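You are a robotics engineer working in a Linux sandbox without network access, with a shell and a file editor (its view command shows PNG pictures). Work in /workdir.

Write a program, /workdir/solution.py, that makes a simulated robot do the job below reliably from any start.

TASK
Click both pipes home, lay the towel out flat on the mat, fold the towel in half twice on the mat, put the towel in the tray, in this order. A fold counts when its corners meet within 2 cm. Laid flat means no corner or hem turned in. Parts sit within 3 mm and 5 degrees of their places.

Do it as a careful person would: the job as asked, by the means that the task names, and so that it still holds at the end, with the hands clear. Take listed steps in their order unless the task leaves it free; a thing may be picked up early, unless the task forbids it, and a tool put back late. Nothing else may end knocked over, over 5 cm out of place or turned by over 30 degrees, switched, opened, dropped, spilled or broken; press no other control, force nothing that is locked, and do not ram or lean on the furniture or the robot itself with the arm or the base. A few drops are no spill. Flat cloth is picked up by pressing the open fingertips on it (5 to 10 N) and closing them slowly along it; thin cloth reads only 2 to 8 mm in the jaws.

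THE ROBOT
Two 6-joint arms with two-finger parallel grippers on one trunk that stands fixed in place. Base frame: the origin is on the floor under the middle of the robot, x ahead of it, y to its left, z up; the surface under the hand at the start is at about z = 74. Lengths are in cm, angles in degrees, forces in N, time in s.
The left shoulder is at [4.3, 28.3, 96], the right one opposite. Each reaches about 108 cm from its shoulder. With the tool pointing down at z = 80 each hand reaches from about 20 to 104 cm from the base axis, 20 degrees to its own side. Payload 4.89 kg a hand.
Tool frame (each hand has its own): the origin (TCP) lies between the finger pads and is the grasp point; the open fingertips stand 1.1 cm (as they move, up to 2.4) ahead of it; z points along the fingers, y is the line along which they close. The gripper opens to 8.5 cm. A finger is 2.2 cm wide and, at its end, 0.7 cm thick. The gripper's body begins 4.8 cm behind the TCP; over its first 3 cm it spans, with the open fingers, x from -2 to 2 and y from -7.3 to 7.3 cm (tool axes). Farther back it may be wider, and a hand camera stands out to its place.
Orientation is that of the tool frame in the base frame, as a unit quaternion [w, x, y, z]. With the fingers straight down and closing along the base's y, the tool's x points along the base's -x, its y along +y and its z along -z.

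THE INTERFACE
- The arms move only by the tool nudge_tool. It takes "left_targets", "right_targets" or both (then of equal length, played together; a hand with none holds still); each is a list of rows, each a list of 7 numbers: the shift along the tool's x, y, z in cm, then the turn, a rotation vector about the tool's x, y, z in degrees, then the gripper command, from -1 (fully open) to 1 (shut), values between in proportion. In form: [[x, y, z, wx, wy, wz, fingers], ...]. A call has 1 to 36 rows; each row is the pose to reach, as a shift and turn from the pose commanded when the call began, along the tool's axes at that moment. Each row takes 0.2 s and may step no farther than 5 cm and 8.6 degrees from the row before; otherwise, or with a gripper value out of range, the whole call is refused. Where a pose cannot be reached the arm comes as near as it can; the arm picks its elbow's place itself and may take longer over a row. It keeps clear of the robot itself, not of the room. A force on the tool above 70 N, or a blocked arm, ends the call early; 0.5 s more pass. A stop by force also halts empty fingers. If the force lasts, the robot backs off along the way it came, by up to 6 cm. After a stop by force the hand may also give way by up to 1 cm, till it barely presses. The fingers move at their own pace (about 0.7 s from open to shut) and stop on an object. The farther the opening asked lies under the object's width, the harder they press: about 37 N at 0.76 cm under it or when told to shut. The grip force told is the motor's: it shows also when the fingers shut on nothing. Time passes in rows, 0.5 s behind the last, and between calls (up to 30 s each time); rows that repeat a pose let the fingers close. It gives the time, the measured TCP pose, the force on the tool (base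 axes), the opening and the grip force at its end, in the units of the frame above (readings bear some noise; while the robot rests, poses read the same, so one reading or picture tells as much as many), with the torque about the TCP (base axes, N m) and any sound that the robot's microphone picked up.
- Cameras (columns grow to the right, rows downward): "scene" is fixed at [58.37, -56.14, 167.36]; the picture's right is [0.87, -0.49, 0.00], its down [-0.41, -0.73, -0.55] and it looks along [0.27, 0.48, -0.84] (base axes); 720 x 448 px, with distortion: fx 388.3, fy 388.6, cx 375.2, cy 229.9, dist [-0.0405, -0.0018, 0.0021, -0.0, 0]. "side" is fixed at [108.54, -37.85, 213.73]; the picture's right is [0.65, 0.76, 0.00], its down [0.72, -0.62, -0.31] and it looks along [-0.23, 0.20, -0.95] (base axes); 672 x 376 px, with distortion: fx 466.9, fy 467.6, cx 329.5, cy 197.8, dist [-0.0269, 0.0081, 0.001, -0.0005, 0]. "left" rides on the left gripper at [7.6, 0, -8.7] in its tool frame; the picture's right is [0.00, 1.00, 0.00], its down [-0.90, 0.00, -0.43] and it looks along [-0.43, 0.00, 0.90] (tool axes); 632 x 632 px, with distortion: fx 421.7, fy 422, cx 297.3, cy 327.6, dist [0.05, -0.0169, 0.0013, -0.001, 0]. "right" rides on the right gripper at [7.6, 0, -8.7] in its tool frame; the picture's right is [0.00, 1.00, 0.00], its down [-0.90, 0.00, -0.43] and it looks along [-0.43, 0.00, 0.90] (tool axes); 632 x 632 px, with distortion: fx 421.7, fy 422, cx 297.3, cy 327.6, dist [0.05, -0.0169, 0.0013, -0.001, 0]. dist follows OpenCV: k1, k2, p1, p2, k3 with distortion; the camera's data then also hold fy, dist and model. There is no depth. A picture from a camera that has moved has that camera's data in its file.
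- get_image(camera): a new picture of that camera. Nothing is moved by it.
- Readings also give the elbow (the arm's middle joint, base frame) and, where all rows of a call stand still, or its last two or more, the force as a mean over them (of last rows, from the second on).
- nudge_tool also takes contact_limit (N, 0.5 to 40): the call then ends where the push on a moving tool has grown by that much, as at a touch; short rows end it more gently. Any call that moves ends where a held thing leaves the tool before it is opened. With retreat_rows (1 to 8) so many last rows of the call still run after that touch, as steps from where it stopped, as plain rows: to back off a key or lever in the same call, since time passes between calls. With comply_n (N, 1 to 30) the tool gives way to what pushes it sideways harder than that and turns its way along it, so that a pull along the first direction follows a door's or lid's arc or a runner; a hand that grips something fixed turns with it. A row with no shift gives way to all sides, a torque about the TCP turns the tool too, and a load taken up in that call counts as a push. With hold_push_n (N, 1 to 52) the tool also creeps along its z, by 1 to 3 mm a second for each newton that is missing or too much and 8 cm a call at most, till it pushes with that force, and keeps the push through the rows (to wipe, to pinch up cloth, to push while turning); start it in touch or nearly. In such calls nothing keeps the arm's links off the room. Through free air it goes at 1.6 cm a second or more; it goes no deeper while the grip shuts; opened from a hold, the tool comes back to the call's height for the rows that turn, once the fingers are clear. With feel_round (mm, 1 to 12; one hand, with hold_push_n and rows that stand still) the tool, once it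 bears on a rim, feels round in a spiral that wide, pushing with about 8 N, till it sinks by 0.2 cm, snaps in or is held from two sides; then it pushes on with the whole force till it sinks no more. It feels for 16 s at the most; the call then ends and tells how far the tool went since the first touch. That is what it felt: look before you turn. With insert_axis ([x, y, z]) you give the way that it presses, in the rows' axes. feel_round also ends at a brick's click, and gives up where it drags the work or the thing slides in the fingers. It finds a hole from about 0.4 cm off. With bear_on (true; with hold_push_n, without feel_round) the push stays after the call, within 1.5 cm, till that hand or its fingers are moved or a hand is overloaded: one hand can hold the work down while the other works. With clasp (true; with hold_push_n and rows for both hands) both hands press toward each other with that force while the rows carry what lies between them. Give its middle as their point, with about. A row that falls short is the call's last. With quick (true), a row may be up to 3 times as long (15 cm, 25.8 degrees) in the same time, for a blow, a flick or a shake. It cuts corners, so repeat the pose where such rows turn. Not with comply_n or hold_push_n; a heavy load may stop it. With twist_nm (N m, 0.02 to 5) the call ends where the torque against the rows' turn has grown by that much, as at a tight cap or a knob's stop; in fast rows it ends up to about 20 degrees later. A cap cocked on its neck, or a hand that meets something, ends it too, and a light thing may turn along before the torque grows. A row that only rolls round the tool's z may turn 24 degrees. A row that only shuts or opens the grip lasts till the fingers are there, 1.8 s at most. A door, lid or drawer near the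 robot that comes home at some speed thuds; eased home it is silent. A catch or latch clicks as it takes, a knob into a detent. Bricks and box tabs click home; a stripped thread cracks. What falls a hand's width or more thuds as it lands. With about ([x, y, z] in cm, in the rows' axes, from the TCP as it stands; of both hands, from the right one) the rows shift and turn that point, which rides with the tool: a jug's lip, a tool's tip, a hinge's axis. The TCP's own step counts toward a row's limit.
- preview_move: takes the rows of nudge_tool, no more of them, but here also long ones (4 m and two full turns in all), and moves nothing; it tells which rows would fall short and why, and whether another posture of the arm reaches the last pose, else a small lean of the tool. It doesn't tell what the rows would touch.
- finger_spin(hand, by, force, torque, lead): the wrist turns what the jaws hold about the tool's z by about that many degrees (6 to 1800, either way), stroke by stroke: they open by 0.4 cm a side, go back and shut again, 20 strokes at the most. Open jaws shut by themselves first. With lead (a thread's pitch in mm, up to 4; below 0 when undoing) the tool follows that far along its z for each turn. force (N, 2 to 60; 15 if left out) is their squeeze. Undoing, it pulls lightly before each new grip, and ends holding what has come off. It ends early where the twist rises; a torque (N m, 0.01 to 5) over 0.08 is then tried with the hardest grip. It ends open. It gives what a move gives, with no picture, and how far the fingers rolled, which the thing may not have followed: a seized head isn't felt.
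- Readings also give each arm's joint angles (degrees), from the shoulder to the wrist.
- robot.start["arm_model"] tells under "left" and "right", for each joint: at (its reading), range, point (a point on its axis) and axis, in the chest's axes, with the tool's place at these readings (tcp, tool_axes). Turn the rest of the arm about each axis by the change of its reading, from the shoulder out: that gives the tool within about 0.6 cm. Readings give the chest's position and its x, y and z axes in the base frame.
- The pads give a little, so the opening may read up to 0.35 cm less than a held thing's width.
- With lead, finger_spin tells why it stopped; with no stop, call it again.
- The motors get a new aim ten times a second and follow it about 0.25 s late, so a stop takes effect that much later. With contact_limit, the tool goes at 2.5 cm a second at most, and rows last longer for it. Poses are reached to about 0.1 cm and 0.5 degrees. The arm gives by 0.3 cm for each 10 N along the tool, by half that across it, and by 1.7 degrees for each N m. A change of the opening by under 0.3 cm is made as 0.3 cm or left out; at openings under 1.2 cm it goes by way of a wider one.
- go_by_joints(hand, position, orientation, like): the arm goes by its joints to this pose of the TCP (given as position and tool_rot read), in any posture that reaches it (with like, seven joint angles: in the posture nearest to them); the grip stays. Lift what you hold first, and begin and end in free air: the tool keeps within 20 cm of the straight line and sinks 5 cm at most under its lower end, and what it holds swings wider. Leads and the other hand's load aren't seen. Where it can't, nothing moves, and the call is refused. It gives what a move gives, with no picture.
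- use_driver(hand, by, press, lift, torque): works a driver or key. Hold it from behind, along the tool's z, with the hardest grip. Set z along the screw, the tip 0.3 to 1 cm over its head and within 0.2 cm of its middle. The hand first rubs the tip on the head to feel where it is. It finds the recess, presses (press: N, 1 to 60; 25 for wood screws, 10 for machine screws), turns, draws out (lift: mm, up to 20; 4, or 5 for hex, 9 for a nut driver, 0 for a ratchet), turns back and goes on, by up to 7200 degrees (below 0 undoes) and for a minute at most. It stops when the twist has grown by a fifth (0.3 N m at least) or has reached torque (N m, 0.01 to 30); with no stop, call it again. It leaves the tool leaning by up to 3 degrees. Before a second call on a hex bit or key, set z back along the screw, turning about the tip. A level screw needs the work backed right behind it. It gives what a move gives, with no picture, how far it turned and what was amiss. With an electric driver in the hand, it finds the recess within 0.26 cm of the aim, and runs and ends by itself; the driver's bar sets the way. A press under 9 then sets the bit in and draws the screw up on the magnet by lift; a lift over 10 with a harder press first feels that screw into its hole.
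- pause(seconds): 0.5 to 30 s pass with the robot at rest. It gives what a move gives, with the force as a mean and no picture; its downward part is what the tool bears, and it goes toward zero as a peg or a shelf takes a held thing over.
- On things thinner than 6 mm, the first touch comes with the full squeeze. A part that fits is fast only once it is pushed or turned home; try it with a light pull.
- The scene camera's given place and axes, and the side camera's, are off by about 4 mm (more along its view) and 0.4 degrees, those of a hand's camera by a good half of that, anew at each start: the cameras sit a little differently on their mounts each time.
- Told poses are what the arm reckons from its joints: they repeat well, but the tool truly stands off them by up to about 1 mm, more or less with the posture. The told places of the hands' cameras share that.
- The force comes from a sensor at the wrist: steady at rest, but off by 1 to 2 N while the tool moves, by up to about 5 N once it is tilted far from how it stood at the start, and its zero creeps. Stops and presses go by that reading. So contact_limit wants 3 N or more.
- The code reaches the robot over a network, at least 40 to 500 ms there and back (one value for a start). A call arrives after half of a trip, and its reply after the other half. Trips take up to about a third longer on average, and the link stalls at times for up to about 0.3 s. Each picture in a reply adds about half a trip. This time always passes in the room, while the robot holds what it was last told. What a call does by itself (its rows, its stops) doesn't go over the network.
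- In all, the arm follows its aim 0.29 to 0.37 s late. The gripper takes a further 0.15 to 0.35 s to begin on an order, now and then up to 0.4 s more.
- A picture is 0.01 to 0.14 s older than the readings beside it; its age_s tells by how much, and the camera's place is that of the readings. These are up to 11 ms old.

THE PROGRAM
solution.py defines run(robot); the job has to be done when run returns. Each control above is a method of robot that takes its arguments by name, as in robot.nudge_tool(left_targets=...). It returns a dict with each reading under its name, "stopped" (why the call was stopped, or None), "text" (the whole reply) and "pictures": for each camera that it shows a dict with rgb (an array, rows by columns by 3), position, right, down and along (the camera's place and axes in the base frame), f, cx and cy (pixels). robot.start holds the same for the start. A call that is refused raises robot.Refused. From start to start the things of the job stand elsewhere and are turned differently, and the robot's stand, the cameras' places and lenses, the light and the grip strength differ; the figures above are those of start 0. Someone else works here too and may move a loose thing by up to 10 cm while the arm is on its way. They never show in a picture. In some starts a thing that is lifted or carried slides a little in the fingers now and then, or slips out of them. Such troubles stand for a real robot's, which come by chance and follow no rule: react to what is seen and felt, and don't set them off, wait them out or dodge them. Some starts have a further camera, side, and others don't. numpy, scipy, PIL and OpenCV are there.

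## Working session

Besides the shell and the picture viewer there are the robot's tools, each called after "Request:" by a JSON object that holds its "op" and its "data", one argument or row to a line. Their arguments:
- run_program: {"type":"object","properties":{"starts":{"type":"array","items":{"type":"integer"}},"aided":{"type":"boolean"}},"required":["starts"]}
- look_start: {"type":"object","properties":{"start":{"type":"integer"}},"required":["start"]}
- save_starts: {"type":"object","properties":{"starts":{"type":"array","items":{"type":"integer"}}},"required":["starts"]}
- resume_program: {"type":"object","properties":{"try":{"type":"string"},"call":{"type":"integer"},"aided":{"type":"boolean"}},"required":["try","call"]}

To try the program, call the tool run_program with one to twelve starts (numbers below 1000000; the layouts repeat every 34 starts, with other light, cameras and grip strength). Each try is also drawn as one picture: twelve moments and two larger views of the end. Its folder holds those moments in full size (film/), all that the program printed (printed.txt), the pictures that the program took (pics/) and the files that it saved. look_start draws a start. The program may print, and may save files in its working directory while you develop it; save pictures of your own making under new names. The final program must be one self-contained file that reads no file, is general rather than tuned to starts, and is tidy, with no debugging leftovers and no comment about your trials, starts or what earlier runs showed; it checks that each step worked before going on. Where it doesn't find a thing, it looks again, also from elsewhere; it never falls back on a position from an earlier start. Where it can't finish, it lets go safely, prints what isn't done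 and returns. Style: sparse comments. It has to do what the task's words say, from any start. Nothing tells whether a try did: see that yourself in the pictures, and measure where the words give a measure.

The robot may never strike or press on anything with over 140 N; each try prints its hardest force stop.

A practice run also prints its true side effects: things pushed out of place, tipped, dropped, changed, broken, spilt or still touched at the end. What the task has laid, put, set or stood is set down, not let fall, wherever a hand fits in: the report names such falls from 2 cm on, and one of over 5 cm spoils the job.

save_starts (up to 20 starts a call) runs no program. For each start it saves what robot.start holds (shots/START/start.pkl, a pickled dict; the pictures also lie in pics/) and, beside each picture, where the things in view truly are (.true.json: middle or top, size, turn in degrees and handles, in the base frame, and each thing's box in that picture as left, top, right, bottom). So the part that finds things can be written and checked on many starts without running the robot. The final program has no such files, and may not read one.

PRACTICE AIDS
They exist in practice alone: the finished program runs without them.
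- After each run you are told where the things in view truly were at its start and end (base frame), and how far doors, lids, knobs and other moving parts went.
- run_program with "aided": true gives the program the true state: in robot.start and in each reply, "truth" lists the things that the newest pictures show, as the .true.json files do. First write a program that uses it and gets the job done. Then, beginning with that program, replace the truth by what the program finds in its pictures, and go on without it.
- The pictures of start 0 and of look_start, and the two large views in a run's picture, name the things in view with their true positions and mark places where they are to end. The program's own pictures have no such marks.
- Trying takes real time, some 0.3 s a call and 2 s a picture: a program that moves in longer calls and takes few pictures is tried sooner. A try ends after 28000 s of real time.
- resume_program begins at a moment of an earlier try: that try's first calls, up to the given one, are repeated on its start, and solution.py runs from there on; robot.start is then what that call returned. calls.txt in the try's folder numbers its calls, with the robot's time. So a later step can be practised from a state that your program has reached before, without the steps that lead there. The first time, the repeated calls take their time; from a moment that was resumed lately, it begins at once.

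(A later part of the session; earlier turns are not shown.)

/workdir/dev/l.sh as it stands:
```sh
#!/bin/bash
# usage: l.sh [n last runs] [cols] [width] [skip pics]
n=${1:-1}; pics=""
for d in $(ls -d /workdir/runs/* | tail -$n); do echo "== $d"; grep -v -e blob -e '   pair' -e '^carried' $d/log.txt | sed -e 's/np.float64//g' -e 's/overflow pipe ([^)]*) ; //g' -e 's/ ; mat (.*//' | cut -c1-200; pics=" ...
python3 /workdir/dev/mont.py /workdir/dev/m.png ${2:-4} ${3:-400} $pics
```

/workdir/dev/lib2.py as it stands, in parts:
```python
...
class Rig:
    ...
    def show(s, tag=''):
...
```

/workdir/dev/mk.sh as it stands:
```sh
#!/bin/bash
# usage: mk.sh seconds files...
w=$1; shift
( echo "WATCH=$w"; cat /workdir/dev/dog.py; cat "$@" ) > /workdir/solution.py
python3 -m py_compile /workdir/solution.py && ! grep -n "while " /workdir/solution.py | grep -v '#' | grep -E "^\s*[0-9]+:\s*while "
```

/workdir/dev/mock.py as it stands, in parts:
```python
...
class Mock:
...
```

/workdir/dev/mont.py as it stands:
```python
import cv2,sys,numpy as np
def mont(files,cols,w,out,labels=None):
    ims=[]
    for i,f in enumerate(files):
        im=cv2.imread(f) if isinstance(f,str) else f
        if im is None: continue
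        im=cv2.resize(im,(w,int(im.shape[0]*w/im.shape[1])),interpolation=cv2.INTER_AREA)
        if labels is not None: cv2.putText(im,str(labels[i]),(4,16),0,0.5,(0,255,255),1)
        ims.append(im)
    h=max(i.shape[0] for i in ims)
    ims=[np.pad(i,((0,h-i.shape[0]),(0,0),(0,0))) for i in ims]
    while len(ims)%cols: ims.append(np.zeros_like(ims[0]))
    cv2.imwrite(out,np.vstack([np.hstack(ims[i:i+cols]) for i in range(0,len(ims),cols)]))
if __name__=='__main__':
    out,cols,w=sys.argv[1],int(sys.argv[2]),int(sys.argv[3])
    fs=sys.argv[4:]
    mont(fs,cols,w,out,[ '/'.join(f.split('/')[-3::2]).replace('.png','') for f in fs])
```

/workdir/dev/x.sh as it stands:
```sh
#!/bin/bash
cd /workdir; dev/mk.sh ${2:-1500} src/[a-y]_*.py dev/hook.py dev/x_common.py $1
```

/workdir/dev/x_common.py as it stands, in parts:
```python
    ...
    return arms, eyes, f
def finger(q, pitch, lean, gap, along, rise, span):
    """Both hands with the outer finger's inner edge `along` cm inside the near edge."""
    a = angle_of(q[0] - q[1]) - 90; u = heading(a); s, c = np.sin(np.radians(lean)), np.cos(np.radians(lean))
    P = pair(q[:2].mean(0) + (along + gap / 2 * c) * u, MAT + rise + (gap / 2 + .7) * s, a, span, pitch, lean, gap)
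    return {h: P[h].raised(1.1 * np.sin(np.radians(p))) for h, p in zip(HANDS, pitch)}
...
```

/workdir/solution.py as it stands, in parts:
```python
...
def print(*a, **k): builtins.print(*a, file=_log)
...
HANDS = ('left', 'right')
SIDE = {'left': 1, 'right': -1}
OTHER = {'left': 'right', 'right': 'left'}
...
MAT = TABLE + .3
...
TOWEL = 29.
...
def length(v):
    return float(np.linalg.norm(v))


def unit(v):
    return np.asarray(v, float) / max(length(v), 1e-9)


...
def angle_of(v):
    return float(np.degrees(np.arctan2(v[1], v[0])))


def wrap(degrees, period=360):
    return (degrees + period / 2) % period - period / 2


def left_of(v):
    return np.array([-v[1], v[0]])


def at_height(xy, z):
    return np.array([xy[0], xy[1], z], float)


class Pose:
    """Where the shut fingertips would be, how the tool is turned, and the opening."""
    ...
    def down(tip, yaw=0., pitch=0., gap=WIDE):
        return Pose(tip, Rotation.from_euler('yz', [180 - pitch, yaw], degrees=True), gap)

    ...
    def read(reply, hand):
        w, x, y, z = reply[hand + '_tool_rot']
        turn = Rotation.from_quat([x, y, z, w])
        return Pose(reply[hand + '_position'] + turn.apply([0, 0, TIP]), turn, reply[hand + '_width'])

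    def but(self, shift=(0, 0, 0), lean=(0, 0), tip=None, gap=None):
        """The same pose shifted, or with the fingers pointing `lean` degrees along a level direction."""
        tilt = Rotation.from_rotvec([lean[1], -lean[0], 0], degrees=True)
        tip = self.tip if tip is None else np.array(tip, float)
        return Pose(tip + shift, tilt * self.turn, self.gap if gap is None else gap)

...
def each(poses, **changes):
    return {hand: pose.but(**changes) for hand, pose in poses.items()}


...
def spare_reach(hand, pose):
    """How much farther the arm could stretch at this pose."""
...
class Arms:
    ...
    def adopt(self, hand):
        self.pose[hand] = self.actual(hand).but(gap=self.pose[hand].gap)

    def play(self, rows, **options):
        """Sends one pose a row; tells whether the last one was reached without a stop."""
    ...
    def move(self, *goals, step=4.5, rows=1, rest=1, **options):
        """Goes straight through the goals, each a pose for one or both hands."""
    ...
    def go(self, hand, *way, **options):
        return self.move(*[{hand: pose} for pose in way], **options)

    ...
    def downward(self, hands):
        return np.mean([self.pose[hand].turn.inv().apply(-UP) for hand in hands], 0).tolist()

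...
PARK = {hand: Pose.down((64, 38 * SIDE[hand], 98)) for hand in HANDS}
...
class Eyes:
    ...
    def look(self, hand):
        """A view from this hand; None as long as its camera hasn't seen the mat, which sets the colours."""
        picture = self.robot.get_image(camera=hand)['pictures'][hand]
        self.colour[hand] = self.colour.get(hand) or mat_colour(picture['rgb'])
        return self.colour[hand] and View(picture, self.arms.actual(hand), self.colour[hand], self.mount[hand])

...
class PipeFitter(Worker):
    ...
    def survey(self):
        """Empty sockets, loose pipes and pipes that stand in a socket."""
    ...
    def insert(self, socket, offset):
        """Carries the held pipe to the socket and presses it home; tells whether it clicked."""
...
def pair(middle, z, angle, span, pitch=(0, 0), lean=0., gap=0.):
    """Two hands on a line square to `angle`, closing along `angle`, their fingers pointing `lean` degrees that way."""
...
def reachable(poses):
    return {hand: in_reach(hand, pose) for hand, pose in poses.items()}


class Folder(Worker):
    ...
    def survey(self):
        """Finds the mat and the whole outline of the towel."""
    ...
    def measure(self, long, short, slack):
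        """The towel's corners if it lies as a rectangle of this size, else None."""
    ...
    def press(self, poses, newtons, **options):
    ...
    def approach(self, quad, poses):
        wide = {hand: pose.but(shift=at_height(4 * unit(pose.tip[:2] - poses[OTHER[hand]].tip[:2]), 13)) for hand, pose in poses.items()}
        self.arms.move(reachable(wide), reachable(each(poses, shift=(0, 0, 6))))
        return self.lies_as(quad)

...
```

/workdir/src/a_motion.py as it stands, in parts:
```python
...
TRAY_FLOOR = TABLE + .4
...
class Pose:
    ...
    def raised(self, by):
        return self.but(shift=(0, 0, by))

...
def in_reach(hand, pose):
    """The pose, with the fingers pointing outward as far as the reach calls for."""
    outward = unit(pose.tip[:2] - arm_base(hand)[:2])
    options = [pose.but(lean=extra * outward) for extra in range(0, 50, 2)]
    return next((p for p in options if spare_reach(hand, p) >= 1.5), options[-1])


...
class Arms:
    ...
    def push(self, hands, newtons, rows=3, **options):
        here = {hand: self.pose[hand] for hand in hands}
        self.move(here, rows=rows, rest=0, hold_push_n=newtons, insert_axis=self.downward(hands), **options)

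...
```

View /workdir/dev/m.png

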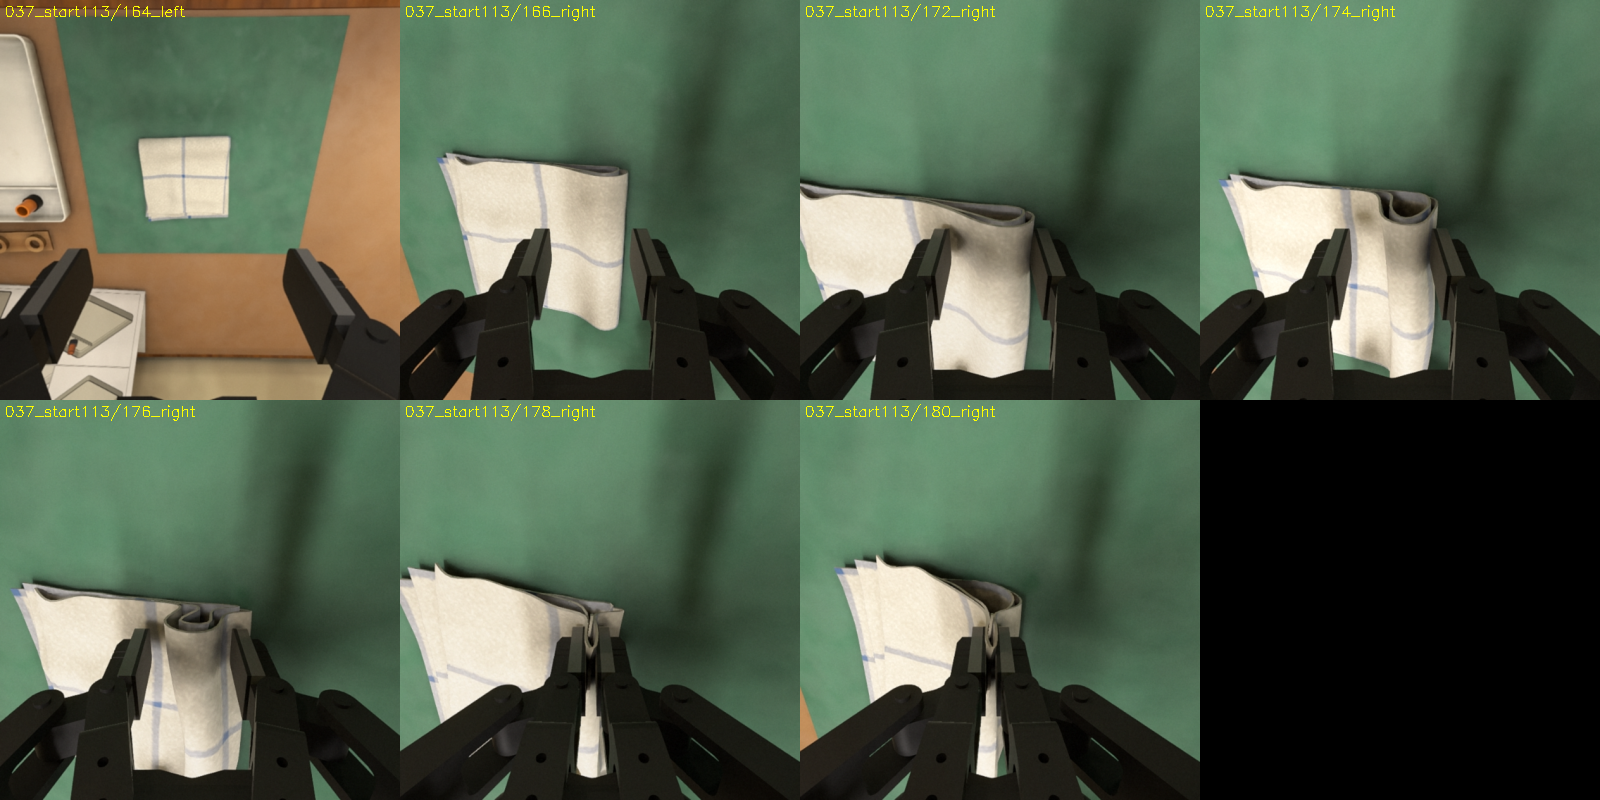

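```bash
cd /workdir && cat dev/dog.py && cat dev/geo.py | head -40 && cat /tmp/mk3.py | head -40; cat dev/mock.py | head -70; ls runs/037_start113
```

```text
import os, threading
def _bark():
    say('WATCHDOG', flush=True); os._exit(3)
_dog = threading.Timer(WATCH, _bark); _dog.daemon = True; _dog.start()
import builtins
_log = open('log.txt', 'w', buffering=1)
say = builtins.print
def print(*a, **k): builtins.print(*a, file=_log)
import json,cv2,numpy as np
def load(p):
    p=p.replace('.png','')
    d=json.load(open(p+'.json'))
    for k in ('position','right','down','along','dist'): d[k]=np.array(d[k],float)
    d['rgb']=cv2.imread(p+'.png')[:,:,::-1].copy()
    return d
def K(p): return np.array([[p['f'],0,p['cx']],[0,p.get('fy',p['f']),p['cy']],[0,0,1.]])
def rays(p,uv):
    n=cv2.undistortPoints(np.array(uv,float).reshape(-1,1,2),K(p),p['dist']).reshape(-1,2)
    return n[:,:1]*p['right']+n[:,1:]*p['down']+p['along']
def back(p,uv,z):
    d=rays(p,uv); return p['position']+d*((z-p['position'][2])/d[:,2])[:,None]
def proj(p,X):
    X=np.array(X,float).reshape(-1,3)-p['position']
    c=np.stack([X@p['right'],X@p['down'],X@p['along']],1)
    return cv2.projectPoints(c,np.zeros(3),np.zeros(3),K(p),p['dist'])[0].reshape(-1,2)
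def ortho(p,x0,x1,y0,y1,z,s=10):
    xs=x1-(np.arange(int((x1-x0)*s))+.5)/s; ys=y1-(np.arange(int((y1-y0)*s))+.5)/s
    X,Y=np.meshgrid(xs,ys,indexing='ij')
    uv=proj(p,np.stack([X.ravel(),Y.ravel(),np.full(X.size,z)],1)).reshape(*X.shape,2).astype(np.float32)
    return cv2.remap(p['rgb'],uv[...,0],uv[...,1],cv2.INTER_LINEAR)
def tri(obs):
    A=np.zeros((3,3));b=np.zeros(3)
    for p,uv in obs:
        d=rays(p,[uv])[0];d/=np.linalg.norm(d);M=np.eye(3)-np.outer(d,d);A+=M;b+=M@p['position']
    return np.linalg.solve(A,b)
import sys; sys.path.insert(0,'/workdir/dev')
from mock import *
os.chdir('/tmp'); g=runpy.run_path('/workdir/solution.py')
G=g['run'].__globals__
m=Mock(lambda s,c:s.pic); m.thick=.2; m.pic='/workdir/runs/029_start0/pics/066_left.png'
arms=G['Arms'](m); eyes=G['Eyes'](m,arms); eyes.look('right'); f=G['Folder'](arms,eyes)
mv=arms.move
def chk(*goals,**k):
    for goal in goals:
        for h,p in goal.items():
            if G['spare_reach'](h,p)<1: print('REACH',h,p.tip.round(1),round(G['spare_reach'](h,p),1))
    return mv(*goals,**k)
arms.move=chk
G['View'].fingers=lambda self: np.zeros(self.light.shape,bool)
f.survey(); q=f.measure(29,29,2); f.fold_once(q); print(m.r['clock'])
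m.pic='/workdir/runs/030_start0/pics/087_left.png'; f.survey(); q=f.measure(29,14.5,2); f.fold_again(q,3); print(m.r['clock'])
la=f.lies_as; f.lies_as=lambda q: la(q) or True
m.pic='/workdir/runs/035_start0/pics/100_right.png';  f.fold_again(q,3); print(m.r['clock'])
m.pic='/workdir/runs/034_start0/pics/108_left.png'; f.survey(); q=f.measure(14.5,14.5,2)
m.pic='/workdir/runs/035_start0/pics/117_right.png'; G['View'].basin=lambda s:(np.array([73.1,-32.8]),0.)
print(f.stow(q,np.array([73.1,-32.8])), m.r['clock'])
"""Kinematic stand-in for the robot: catches crashes before a real try."""
import pickle, numpy as np, sys, runpy, os
from scipy.spatial.transform import Rotation
sys.path.insert(0,'/workdir/dev'); import geo
class Mock:
    class Refused(Exception): pass
    def __init__(s, pics):
        s.start=pickle.load(open('/workdir/shots/0/start.pkl','rb')); s.r={k:v for k,v in s.start.items() if k!='pictures'}; s.pics=pics; s.n=0
    def nudge_tool(s, **k):
        r=dict(s.r); r['stopped']=None; r['heard']='snap' if k.get('hold_push_n',0)>12 else None
        for h in ('left','right'):
            T=k.get(h+'_targets')
            if not T: continue
            assert 1<=len(T)<=36
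            A=np.array([[0]*7]+T,float)
            assert np.linalg.norm(np.diff(A[:,:3],axis=0),axis=1).max()<=5, 'step'
            R_=Rotation.from_rotvec(A[:,3:6],degrees=True); assert np.degrees((R_[1:]*R_[:-1].inv()).magnitude()).max()<=8.6,'turn'
            w,x,y,z=r[h+'_tool_rot']; R=Rotation.from_quat([x,y,z,w])
            r[h+'_position']=(r[h+'_position']+R.apply(T[-1][:3])).tolist()
            x,y,z,w=(R*R_[-1]).as_quat(); r[h+'_tool_rot']=[w,x,y,z]
            r[h+'_width']=max((1-T[-1][6])*4.25,s.thick); r['clock']=round(s.r['clock']+.2*len(T)+.7,1)
        s.r=r; return r
    thick=2.2
    def pause(s,seconds): return s.r
    def get_image(s,camera):
        s.n+=1; return {'pictures':{camera:geo.load(s.pics(s,camera))}}
if __name__=='__main__':
    os.chdir('/tmp'); g=runpy.run_path('/workdir/solution.py')
    m=Mock(lambda s,c:'/workdir/runs/003_start0/pics/005_right.png'); g['run'](m); print(m.r['clock'],m.n)
calls.txt
film
film.png
log.txt
pics
printed.txt
solution.py
```

```bash
cd /workdir && cat >> dev/x_common.py <<'EOF'
def variant():
    n = int(open('/workdir/dev/variant').read())
    open('/workdir/dev/variant', 'w').write(str(n + 1))
    return n
def edge_grip(f, q, k, depth, newtons, lean0, lean1, hands=HANDS, pitch=(12, 12), inset=2.2, at=0., look='right'):
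    """Edge k (0 near, 1 right, 2 far, 3 left)."""
    arms = f.arms
    a, b = q[k], q[(k + 1) % 4]
    way = left_of(unit(b - a)); angle = angle_of(way); gap = depth + .7
    mid = (a + b) / 2 + (depth - gap / 2) * way
    sign = 1
    if abs(angle) > 135 or 45 < angle < 135: sign = -1
    ang = angle_of(sign * way)
    if len(hands) == 2:
        P = pair(mid, MAT + .1, ang, length(a - b) - 2 * inset, pitch, sign * lean0, gap)
    else:
        P = {hands[0]: Pose.down(at_height(mid + at * unit(b - a), MAT + .1), wrap(angle + 90, 180) if k % 2 else 90 * -SIDE[hands[0]] + wrap(angle, 180), 0, gap).but(lean=lean0 * way)}
        arms.go(OTHER[hands[0]], PARK[OTHER[hands[0]]], rest=0)
    print('reach', {h: round(spare_reach(h, p), 1) for h, p in P.items()})
    if len(hands) == 2: f.approach(q, P)
    else: arms.move(reachable(each(P, shift=(0, 0, 14))), reachable(each(P, shift=(0, 0, 6))))
    f.press(P, newtons); arms.show('pressed')
    gaps = [*np.arange(gap - .35, 1.25, -.35), 0, 0, 0]
    here = {h: arms.pose[h] for h in P}
    def row(h, g):
        s = (gap - max(g, .6)) / (gap - .6)
        return here[h].but(gap=g, shift=at_height(way / 2 * (gap - max(g, .6)), 0), lean=(lean1 - lean0) * s * way)
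    half = len(gaps) // 2
    for part in (gaps[:half], gaps[half:]):
        arms.play({h: [row(h, g) for g in part] for h in P}, hold_push_n=newtons, insert_axis=arms.downward(P))
        arms.show('closing'); f.eyes.look(look)
    arms.move({h: arms.pose[h].but(shift=at_height(1.2 * way, 4)) for h in P}, step=.9)
    for h in P: arms.adopt(h)
    arms.show('lifted'); f.eyes.look(look)
    up = {h: arms.pose[h].but(shift=at_height(6 * way, 14)) for h in P}
    arms.move(reachable(up), step=2.2, rest=3); arms.show('hanging'); f.eyes.look(look)
    return way
EOF
cat > dev/x1.py <<'EOF'
def run(robot):
    v = variant()
    arms, eyes, f = setup(robot)
    q = f.measure(TOWEL/2, TOWEL/2, 2)
    V = [dict(k=0, depth=4.6, newtons=10, lean0=3, lean1=6),
         dict(k=0, depth=4.6, newtons=22, lean0=3, lean1=6),
         dict(k=1, depth=4.8, newtons=12, lean0=4, lean1=8, hands=('right',), at=2.),
         dict(k=0, depth=6.5, newtons=12, lean0=3, lean1=6, hands=('right',))][v]
    print('VARIANT', V)
    edge_grip(f, q, **V)
EOF
dev/x.sh dev/x1.py; cat > /tmp/mk4.py <<'EOF'
import sys; sys.path.insert(0,'/workdir/dev')
from mock import *
os.chdir('/tmp'); g=runpy.run_path('/workdir/solution.py')
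G=g['run'].__globals__
G['View'].fingers=lambda self: np.zeros(self.light.shape,bool)
for v in range(int(sys.argv[1])):
    open('/workdir/dev/variant','w').write(str(v))
    m=Mock(lambda s,c:'/workdir/runs/029_start0/pics/066_left.png' if s.n==1 else sys.argv[2]); m.thick=.4
    real=G['setup']
    def setup(robot):
        arms=G['Arms'](robot); eyes=G['Eyes'](robot,arms); f=G['Folder'](arms,eyes); eyes.look('right'); eyes.colour['left']=eyes.colour['right']; f.survey(); return arms,eyes,f
    G['setup']=setup
    g['run'](m); print(v,m.r['clock'])
open('/workdir/dev/variant','w').write('0')
EOF
python3 /tmp/mk4.py 4 /workdir/runs/037_start113/pics/164_left.png; grep -e reach -e VARI /tmp/log.txt
```

```text
0 19.3
1 19.3
2 21.4
3 23.2
VARIANT {'k': 0, 'depth': 4.6, 'newtons': 10, 'lean0': 3, 'lean1': 6}
reach {'left': 16.1, 'right': 16.2}
VARIANT {'k': 0, 'depth': 4.6, 'newtons': 22, 'lean0': 3, 'lean1': 6}
reach {'left': 16.1, 'right': 16.2}
VARIANT {'k': 1, 'depth': 4.8, 'newtons': 12, 'lean0': 4, 'lean1': 8, 'hands': ('right',), 'at': 2.0}
reach {'right': 6.4}
VARIANT {'k': 0, 'depth': 6.5, 'newtons': 12, 'lean0': 3, 'lean1': 6, 'hands': ('right',)}
reach {'right': 10.7}
```

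Request:
{"op": "resume_program", "data": {
  "try": "036_start113",
  "call": 131,
  "aided": true
}}

```text
start 113: the program ran to its end; ended at 258 s after 15 calls; force stops 0; side effects: wick is still touched; picture: runs/038_start113/film.png
truly, at the start (base frame, cm): overflow pipe middle [95.5, -29.3, 76.6], turned -178.0 degrees; overflow pipe middle [95.7, -36.3, 76.6], turned -178.0 degrees; towel middle [77.6, 34.7, 75.7], its own corners [[74.4, 43.0, 74.1], [81.9, 38.4, 74.1], [79.9, 20.9, 74.5], [66.4, 36.3, 74.2]], 32% lying open; mat top [79.0, 1.7, 74.3], turned -90.0 degrees; wet tray top [73.1, -32.8, 74.4], turned -90.0 degrees; tray middle [76.0, -32.8, 75.4], turned -90.0 degrees; pipe holder middle [95.6, -32.8, 74.8], turned -88.0 degrees
truly, at the end (base frame, cm): overflow pipe middle [87.0, -27.8, 76.4], turned -178.0 degrees; overflow pipe middle [87.0, -37.8, 76.4], turned -178.0 degrees; towel middle [87.5, -0.8, 87.8], its own corners [[89.0, -7.6, 80.2], [88.7, -8.1, 81.9], [88.8, -8.6, 83.4], [87.9, -7.2, 80.1]], 6% lying open; mat top [79.0, 1.7, 74.3], turned -90.0 degrees; wet tray top [73.2, -32.8, 74.4], turned -90.0 degrees; pipe holder middle [95.6, -32.8, 74.8], turned -88.0 degrees; tray middle [76.0, -32.8, 75.4], turned -90.0 degrees; leaflet middle [116.2, -31.0, 87.3], turned -94.0 degrees
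```

```bash
cd /workdir && cat dev/variant; echo; cat $(ls -d runs/* | tail -1)/printed.txt | tail -5
```

```text
1
```

Request:
{"op": "resume_program", "data": {
  "try": "036_start113",
  "call": 131,
  "aided": true
}}

```text
start 113: the program ran to its end; ended at 259 s after 15 calls; force stops 0; side effects: wick is still touched; picture: runs/039_start113/film.png
truly, at the start (base frame, cm): overflow pipe middle [95.5, -29.3, 76.6], turned -178.0 degrees; overflow pipe middle [95.7, -36.3, 76.6], turned -178.0 degrees; towel middle [77.6, 34.7, 75.7], its own corners [[74.4, 43.0, 74.1], [81.9, 38.4, 74.1], [79.9, 20.9, 74.5], [66.4, 36.3, 74.2]], 32% lying open; mat top [79.0, 1.7, 74.3], turned -90.0 degrees; wet tray top [73.1, -32.8, 74.4], turned -90.0 degrees; tray middle [76.0, -32.8, 75.4], turned -90.0 degrees; pipe holder middle [95.6, -32.8, 74.8], turned -88.0 degrees
truly, at the end (base frame, cm): overflow pipe middle [87.0, -27.8, 76.4], turned -178.0 degrees; overflow pipe middle [87.0, -37.8, 76.4], turned -178.0 degrees; towel middle [87.5, -0.9, 87.1], its own corners [[88.8, -7.7, 79.4], [88.5, -8.1, 81.2], [89.2, -8.4, 82.8], [87.8, -7.2, 79.2]], 6% lying open; mat top [79.0, 1.7, 74.3], turned -90.0 degrees; wet tray top [73.2, -32.8, 74.4], turned -90.0 degrees; pipe holder middle [95.6, -32.8, 74.8], turned -88.0 degrees; tray middle [76.0, -32.8, 75.4], turned -90.0 degrees; leaflet middle [116.2, -31.0, 87.3], turned -94.0 degrees
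```

Request:
{"op": "resume_program", "data": {
  "try": "036_start113",
  "call": 131,
  "aided": true
}}

```text
start 113: the program ran to its end; ended at 259 s after 15 calls; force stops 0; side effects: wick is still touched; picture: runs/040_start113/film.png
truly, at the start (base frame, cm): overflow pipe middle [95.5, -29.3, 76.6], turned -178.0 degrees; overflow pipe middle [95.7, -36.3, 76.6], turned -178.0 degrees; towel middle [77.6, 34.7, 75.7], its own corners [[74.4, 43.0, 74.1], [81.9, 38.4, 74.1], [79.9, 20.9, 74.5], [66.4, 36.3, 74.2]], 32% lying open; mat top [79.0, 1.7, 74.3], turned -90.0 degrees; wet tray top [73.1, -32.8, 74.4], turned -90.0 degrees; tray middle [76.0, -32.8, 75.4], turned -90.0 degrees; pipe holder middle [95.6, -32.8, 74.8], turned -88.0 degrees
truly, at the end (base frame, cm): overflow pipe middle [87.0, -27.8, 76.4], turned -178.0 degrees; overflow pipe middle [87.0, -37.8, 76.4], turned -178.0 degrees; towel middle [82.4, 4.2, 88.1], its own corners [[89.6, 2.9, 93.0], [88.6, 2.6, 92.8], [88.3, 3.0, 93.4], [89.1, 3.2, 91.7]], 8% lying open; mat top [79.0, 1.7, 74.3], turned -90.0 degrees; wet tray top [73.2, -32.8, 74.4], turned -90.0 degrees; tray middle [76.0, -32.8, 75.4], turned -90.0 degrees; pipe holder middle [95.6, -32.8, 74.8], turned -88.0 degrees
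```

Request:
{"op": "resume_program", "data": {
  "try": "036_start113",
  "call": 131,
  "aided": true
}}

```text
start 113: the program ran to its end; ended at 261 s after 15 calls; force stops 0; side effects: wick is still touched; picture: runs/041_start113/film.png
truly, at the start (base frame, cm): overflow pipe middle [95.5, -29.3, 76.6], turned -178.0 degrees; overflow pipe middle [95.7, -36.3, 76.6], turned -178.0 degrees; towel middle [77.6, 34.7, 75.7], its own corners [[74.4, 43.0, 74.1], [81.9, 38.4, 74.1], [79.9, 20.9, 74.5], [66.4, 36.3, 74.2]], 32% lying open; mat top [79.0, 1.7, 74.3], turned -90.0 degrees; wet tray top [73.1, -32.8, 74.4], turned -90.0 degrees; tray middle [76.0, -32.8, 75.4], turned -90.0 degrees; pipe holder middle [95.6, -32.8, 74.8], turned -88.0 degrees
truly, at the end (base frame, cm): overflow pipe middle [87.0, -27.8, 76.4], turned -178.0 degrees; overflow pipe middle [87.0, -37.8, 76.4], turned -178.0 degrees; towel middle [89.2, -0.9, 89.0], its own corners [[90.2, -7.0, 80.9], [90.1, -7.3, 82.5], [90.5, -8.0, 85.0], [89.1, -6.8, 80.9]], 9% lying open; mat top [79.0, 1.7, 74.3], turned -90.0 degrees; wet tray top [73.2, -32.8, 74.4], turned -90.0 degrees; pipe holder middle [95.6, -32.8, 74.8], turned -88.0 degrees; tray middle [76.0, -32.8, 75.4], turned -90.0 degrees; leaflet middle [116.2, -31.0, 87.3], turned -94.0 degrees
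```

```bash
cd /workdir && dev/l.sh 4 4 400 2 | grep -v -e measure -e lies_as -e '^reach' | sed -e 's/TRUTH.*top/T top/' -e 's/; leaflet.*//'
```

```text
== /workdir/runs/038_start113
      T top', 76.2, 'D', [1.0, 0.8, 1.6, 0.6, 1.7, 1.0])
VARIANT {'k': 0, 'depth': 4.6, 'newtons': 10, 'lean0': 3, 'lean1': 6}
      TRUTH 243.5 leaflet ([116.2, -31.0, 87.3], 0, -94.0)
pressed t 247.8 | l [77.16, 4.41, 74.35] F[-1.6, 0.2, 9.2] w5.27 | r [77.72, -6.14, 74.32] F[-1.0, 0.6, 12.2] w5.44  
closing t 249.8 | l [78.28, 4.39, 74.66] F[-5.8, -0.5, 10.7] w2.89 | r [78.86, -6.13, 74.64] F[-2.8, 0.2, 9.9] w2.99  
      T top', 76.9, 'D', [1.1, 0.8, 1.7, 0.7, 1.8, 1.1])
closing t 252.7 | l [79.61, 4.48, 74.69] F[-2.0, -0.2, 9.8] w1.16 | r [80.07, -6.05, 74.83] F[-0.2, 1.5, 9.2] w0.92  
      T top', 77.2, 'D', [1.2, 0.9, 1.9, 0.7, 2.1, 1.1])
lifted t 254.8 | l [80.78, 4.54, 78.15] F[-0.5, -1.1, -0.1] w1.16 | r [81.22, -6.07, 78.15] F[-0.2, 2.2, -2.2] w0.85  
      T top', 80.3, 'D', [1.3, 1.2, 2.4, 0.6, 2.5, 1.2])
hanging t 257.7 | l [86.81, 4.84, 92.13] F[-0.9, -1.6, -0.6] w1.16 | r [87.12, -5.78, 92.2] F[0.1, 2.5, -1.7] w0.85  
      T top', 94.4, 'D', [1.8, 1.6, 3.8, 1.2, 3.4, 2.2])
== /workdir/runs/039_start113
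      T top', 76.2, 'D', [1.0, 0.8, 1.6, 0.6, 1.7, 1.0])
VARIANT {'k': 0, 'depth': 4.6, 'newtons': 22, 'lean0': 3, 'lean1': 6}
      TRUTH 243.5 leaflet ([116.2, -31.0, 87.3], 0, -94.0)
pressed t 247.8 | l [77.16, 4.44, 74.32] F[-4.2, 1.0, 19.3] w5.41 | r [77.76, -6.21, 74.28] F[-2.9, -0.3, 20.8] w5.58  
closing t 250.7 | l [78.36, 4.41, 74.65] F[-5.9, -1.5, 20.8] w2.92 | r [78.65, -6.14, 74.6] F[-10.4, 0.2, 21.0] w3.13  
      T top', 77.0, 'D', [1.1, 0.8, 1.7, 0.6, 1.8, 1.1])
closing t 253.6 | l [79.59, 4.55, 74.69] F[-4.7, -0.6, 22.2] w1.12 | r [80.46, -6.15, 74.7] F[-5.3, -0.7, 20.9] w1.16  
      T top', 77.1, 'D', [1.1, 0.7, 1.5, 0.7, 1.8, 1.0])
lifted t 255.7 | l [80.76, 4.61, 77.41] F[-1.1, -0.4, -0.5] w1.09 | r [81.63, -6.15, 77.37] F[0.5, 2.0, -1.7] w0.82  
      T top', 80.0, 'D', [1.7, 0.7, 2.1, 0.7, 2.4, 1.4])
hanging t 258.6 | l [86.74, 4.77, 91.43] F[-0.9, -1.1, 0.2] w1.09 | r [87.63, -5.98, 91.38] F[0.6, 1.8, -2.5] w0.82  
      T top', 94.0, 'D', [1.9, 1.8, 4.1, 1.1, 3.5, 2.3])
== /workdir/runs/040_start113
      T top', 76.2, 'D', [1.0, 0.8, 1.6, 0.6, 1.7, 1.0])
VARIANT {'k': 1, 'depth': 4.8, 'newtons': 12, 'lean0': 4, 'lean1': 8, 'hands': ('right',), 'at': 2.0}
pressed t 249.1 | r [85.11, -6.01, 73.99] F[-2.8, -0.9, 12.8] w5.71  
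closing t 251.2 | r [85.23, -5.08, 74.38] F[0.3, -6.5, 11.5] w3.16  
      T top', 76.5, 'D', [1.1, 0.9, 1.4, 0.8, 1.8, 0.6]) 
closing t 254.3 | r [84.96, -3.25, 74.54] F[1.0, -2.2, 12.5] w0.85  
      T top', 77.2, 'D', [1.2, 0.8, 1.5, 1.7, 1.2, 1.0])
lifted t 256.4 | r [84.71, -1.89, 77.74] F[1.2, 0.2, -1.7] w0.68  
      T top', 80.5, 'D', [1.1, 0.7, 1.9, 1.5, 1.3, 1.5])
hanging t 259.3 | r [84.4, 4.04, 91.7] F[0.1, 1.1, -1.2] w0.68  
      T top', 94.5, 'D', [1.1, 0.8, 1.9, 1.4, 1.4, 1.3])
== /workdir/runs/041_start113
      T top', 76.2, 'D', [1.0, 0.8, 1.6, 0.6, 1.7, 1.0])
VARIANT {'k': 0, 'depth': 6.5, 'newtons': 12, 'lean0': 3, 'lean1': 6, 'hands': ('right',)}
pressed t 250.0 | r [78.41, -0.84, 73.61] F[-1.7, 0.0, 11.4] w7.28  
closing t 252.6 | r [79.95, -0.72, 74.31] F[-6.2, 1.1, 11.4] w3.81  
      T top', 77.3, 'D', [1.1, 0.8, 1.7, 0.6, 1.8, 1.2])
closing t 256.1 | r [81.91, -0.69, 74.51] F[-2.4, 0.2, 13.4] w0.99  
      T top', 77.7, 'D', [1.0, 0.8, 1.6, 0.6, 1.7, 1.0])
lifted t 258.2 | r [83.1, -0.75, 77.82] F[0.7, 0.7, -0.5] w0.44  
      T top', 81.2, 'D', [1.3, 1.9, 3.0, 0.7, 3.2, 1.2]) 
hanging t 261.0 | r [89.03, -0.52, 91.82] F[0.6, 1.7, -1.3] w0.44  
      T top', 95.2, 'D', [1.6, 2.6, 4.5, 1.0, 4.2, 1.9])
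```

View /workdir/dev/m.png

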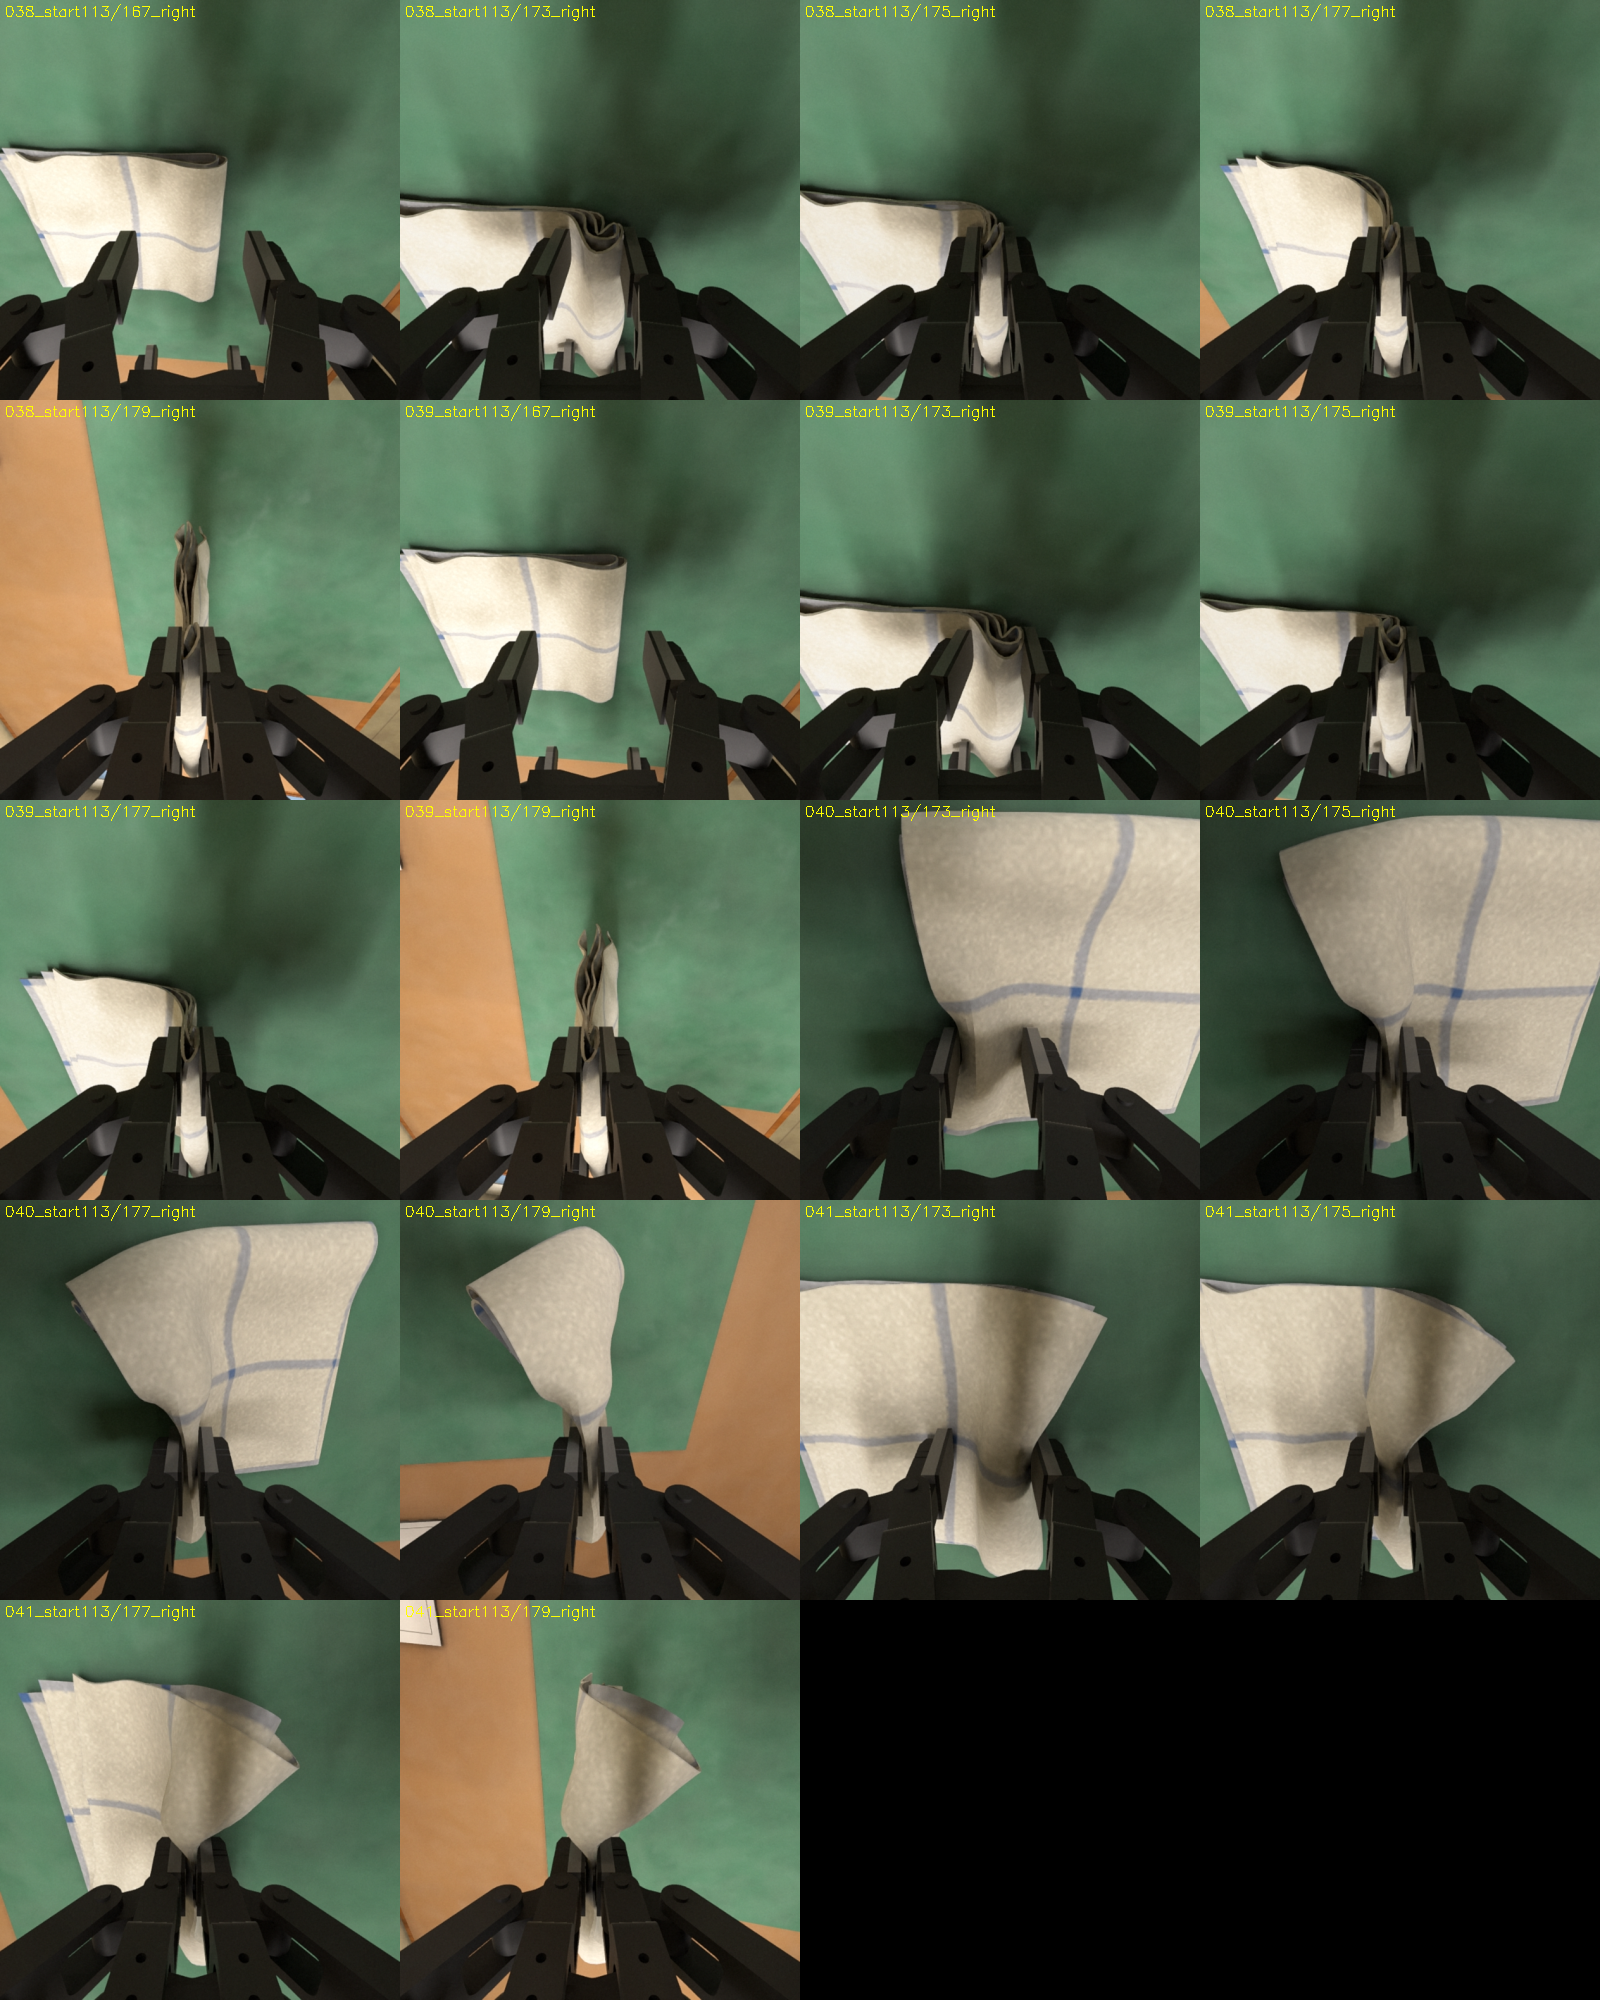

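```bash
cd /workdir && python3 - <<'EOF'
import re
s=open('dev/x_common.py').read()
s=s[:s.index('def finger')]+s[s.index('def variant'):s.index('def edge_grip')]+'''
def grip1(f, q, k, depth=4.8, newtons=12, lean0=4, lean1=8, at=0., yaw=None):
    arms = f.arms
    a, b = q[k], q[(k + 1) % 4]
    way = left_of(unit(b - a)); gap = depth + .7
    mid = (a + b) / 2 + (depth - gap / 2) * way + at * unit(b - a)
    yaw = wrap(angle_of(way) + 90, 180) if k % 2 else wrap(angle_of(way), 180) + 90
    P = {'right': Pose.down(at_height(mid, MAT + .1), yaw, 0, gap).but(lean=lean0 * way)}
    print('reach', round(spare_reach('right', P['right']), 1))
    arms.move({'left': PARK['left'], **reachable(each(P, shift=(0, 0, 14)))}, rest=0)
    f.press(P, newtons)
    gaps = [*np.arange(gap - .35, 1.25, -.35), 0, 0, 0]
    here = arms.pose['right']
    row = lambda g: here.but(gap=g, shift=at_height(way / 2 * (gap - max(g, .6)), 0), lean=(lean1 - lean0) * (gap - max(g, .6)) / (gap - .6) * way)
    arms.play({'right': [row(g) for g in gaps]}, hold_push_n=newtons, insert_axis=arms.downward(P))
    arms.go('right', arms.pose['right'].but(shift=at_height(1.2 * way, 4)), step=.9); arms.adopt('right')
    arms.go('right', in_reach('right', arms.pose['right'].but(shift=at_height(6 * way, 17))), step=2.2, rest=2); arms.show('hanging'); f.eyes.look('right')
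    return way, yaw
def lay1(f, way, yaw, depth, at, along, release, basin=np.array([73.1, -32.8])):
    arms = f.arms; leg = 14.5 - depth + .5
    centre = basin + at * along
    P = lambda d, z, lean=0., gap=0.: Pose.down(at_height(centre + d * way, TRAY_FLOOR + z), yaw, 0, gap).but(lean=lean * way)
    end = -7.25 + depth
    arms.go('right', P(7.5, 21), P(7.5, leg + 4), step=2.5, rest=3); arms.show('over')
    arms.go('right', P(7.5, leg + .5, 5), P(4, leg - 1, 15), P(.5, .62 * leg, 20), P(end - .5, 3, 15), step=1.5, rest=0)
    if release == 0:
        arms.go('right', P(end - 1.5, 1.5, 4), rest=0); arms.go('right', P(end - 1.5, -.5, 4), step=.5, rest=0, contact_limit=4); arms.push(['right'], 8)
        f.eyes.look('right'); here = arms.pose['right']
        arms.play({'right': [here.but(gap=g, shift=at_height(-way * (g - .7) / 2, 0)) for g in np.arange(1.3, depth + 1.8, .5)]}, hold_push_n=8, insert_axis=arms.downward(['right']))
        arms.go('right', arms.pose['right'].raised(3), step=1)
    elif release == 1:
        arms.go('right', P(end - 1.5, 2.2, 10)); f.eyes.look('right')
        arms.go('right', P(end - 1.5, 2.2, 10, 6), rest=3)
    else:
        arms.go('right', P(end - 1.8, 2.5, 35)); f.eyes.look('right')
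        arms.go('right', P(end - 2.5, 2.5, 35, 3), rest=2)
        arms.go('right', P(end - 5.5, 6, 35, 3), step=1)
    f.eyes.look('right')
    arms.go('right', arms.pose['right'].raised(5), Pose.down((70, -33, 92))); f.eyes.look('right')
'''
open('dev/x_common.py','w').write(s)
EOF
cat > dev/x1.py <<'EOF'
def run(robot):
    v = variant()
    arms, eyes, f = setup(robot)
    q = f.measure(TOWEL/2, TOWEL/2, 2)
    k, at, release = [(1, 1., 0), (1, 1., 1), (1, 3., 2), (2, -1., 1)][v]
    print('VARIANT', k, at, release)
    way, yaw = grip1(f, q, k, at=at)
    lay1(f, way, yaw, 4.8, at, unit(q[(k + 1) % 4] - q[k]), release)
EOF
dev/x.sh dev/x1.py; python3 /tmp/mk4.py 4 /workdir/runs/037_start113/pics/164_left.png; grep -e reach -e VARI /tmp/log.txt
cat > dev/v.sh <<'EOF'
#!/bin/bash
cd /workdir; dev/l.sh "$@" | grep -v -e measure -e lies_as -e '^reach' -e 'TRUTH [0-9.]* leaflet' -e 'TRUTH [0-9.]* tray' | sed -e 's/TRUTH.*top/T top/' -e 's/; leaflet.*//' -e 's/; tray.*//' -e 's/; wet.*//'
EOF
chmod +x dev/v.sh
```

```text
0 36.2
1 30.5
2 33.0
3 33.3
VARIANT 1 1.0 0
reach 7.3
VARIANT 1 1.0 1
reach 7.3
VARIANT 1 3.0 2
reach 5.4
VARIANT 2 -1.0 1
reach -1.1
```

Request:
{"op": "resume_program", "data": {
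  "try": "036_start113",
  "call": 131,
  "aided": true
}}

```text
start 113: the program ran to its end; ended at 275 s after 21 calls; force stops 0; side effects: none; picture: runs/042_start113/film.png
truly, at the start (base frame, cm): overflow pipe middle [95.5, -29.3, 76.6], turned -178.0 degrees; overflow pipe middle [95.7, -36.3, 76.6], turned -178.0 degrees; towel middle [77.6, 34.7, 75.7], its own corners [[74.4, 43.0, 74.1], [81.9, 38.4, 74.1], [79.9, 20.9, 74.5], [66.4, 36.3, 74.2]], 32% lying open; mat top [79.0, 1.7, 74.3], turned -90.0 degrees; wet tray top [73.1, -32.8, 74.4], turned -90.0 degrees; tray middle [76.0, -32.8, 75.4], turned -90.0 degrees; pipe holder middle [95.6, -32.8, 74.8], turned -88.0 degrees
truly, at the end (base frame, cm): overflow pipe middle [87.0, -28.4, 76.4], turned -178.0 degrees; overflow pipe middle [87.0, -38.4, 76.4], turned -178.0 degrees; towel middle [73.0, -33.7, 74.9], its own corners [[80.8, -39.5, 74.5], [80.2, -40.2, 74.5], [79.5, -40.1, 74.8], [80.1, -39.8, 74.5]], 25% lying open; mat top [79.0, 1.7, 74.3], turned -90.0 degrees; wet tray top [73.2, -33.5, 74.4], turned -90.0 degrees; tray middle [76.0, -33.5, 75.4], turned -90.0 degrees; pipe holder middle [95.6, -32.8, 74.8], turned -88.0 degrees
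```

Request:
{"op": "resume_program", "data": {
  "try": "036_start113",
  "call": 131,
  "aided": true
}}

```text
start 113: the program ran to its end; ended at 268 s after 18 calls; force stops 0; side effects: none; picture: runs/043_start113/film.png
truly, at the start (base frame, cm): overflow pipe middle [95.5, -29.3, 76.6], turned -178.0 degrees; overflow pipe middle [95.7, -36.3, 76.6], turned -178.0 degrees; towel middle [77.6, 34.7, 75.7], its own corners [[74.4, 43.0, 74.1], [81.9, 38.4, 74.1], [79.9, 20.9, 74.5], [66.4, 36.3, 74.2]], 32% lying open; mat top [79.0, 1.7, 74.3], turned -90.0 degrees; wet tray top [73.1, -32.8, 74.4], turned -90.0 degrees; tray middle [76.0, -32.8, 75.4], turned -90.0 degrees; pipe holder middle [95.6, -32.8, 74.8], turned -88.0 degrees
truly, at the end (base frame, cm): overflow pipe middle [87.0, -27.8, 76.4], turned -178.0 degrees; overflow pipe middle [87.0, -37.8, 76.4], turned -178.0 degrees; towel middle [73.1, -34.0, 74.9], its own corners [[80.7, -40.6, 74.6], [79.9, -41.0, 74.6], [79.0, -40.9, 74.9], [80.5, -40.5, 74.5]], 25% lying open; mat top [79.0, 1.7, 74.3], turned -90.0 degrees; wet tray top [73.2, -32.8, 74.4], turned -90.0 degrees; tray middle [76.0, -32.8, 75.4], turned -90.0 degrees; pipe holder middle [95.6, -32.8, 74.8], turned -88.0 degrees
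```

Request:
{"op": "resume_program", "data": {
  "try": "036_start113",
  "call": 131,
  "aided": true
}}

```text
start 113: the program ran to its end; ended at 271 s after 19 calls; force stops 0; side effects: none; picture: runs/044_start113/film.png
truly, at the start (base frame, cm): overflow pipe middle [95.5, -29.3, 76.6], turned -178.0 degrees; overflow pipe middle [95.7, -36.3, 76.6], turned -178.0 degrees; towel middle [77.6, 34.7, 75.7], its own corners [[74.4, 43.0, 74.1], [81.9, 38.4, 74.1], [79.9, 20.9, 74.5], [66.4, 36.3, 74.2]], 32% lying open; mat top [79.0, 1.7, 74.3], turned -90.0 degrees; wet tray top [73.1, -32.8, 74.4], turned -90.0 degrees; tray middle [76.0, -32.8, 75.4], turned -90.0 degrees; pipe holder middle [95.6, -32.8, 74.8], turned -88.0 degrees
truly, at the end (base frame, cm): overflow pipe middle [87.0, -27.8, 76.4], turned -178.0 degrees; overflow pipe middle [87.0, -37.8, 76.4], turned -178.0 degrees; towel middle [73.4, -34.2, 74.9], its own corners [[80.6, -41.0, 74.6], [79.4, -41.6, 74.5], [78.6, -41.3, 74.8], [80.5, -40.8, 74.5]], 26% lying open; mat top [79.0, 1.7, 74.3], turned -90.0 degrees; wet tray top [73.2, -32.8, 74.4], turned -90.0 degrees; tray middle [76.0, -32.8, 75.4], turned -90.0 degrees; pipe holder middle [95.6, -32.8, 74.8], turned -88.0 degrees
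```

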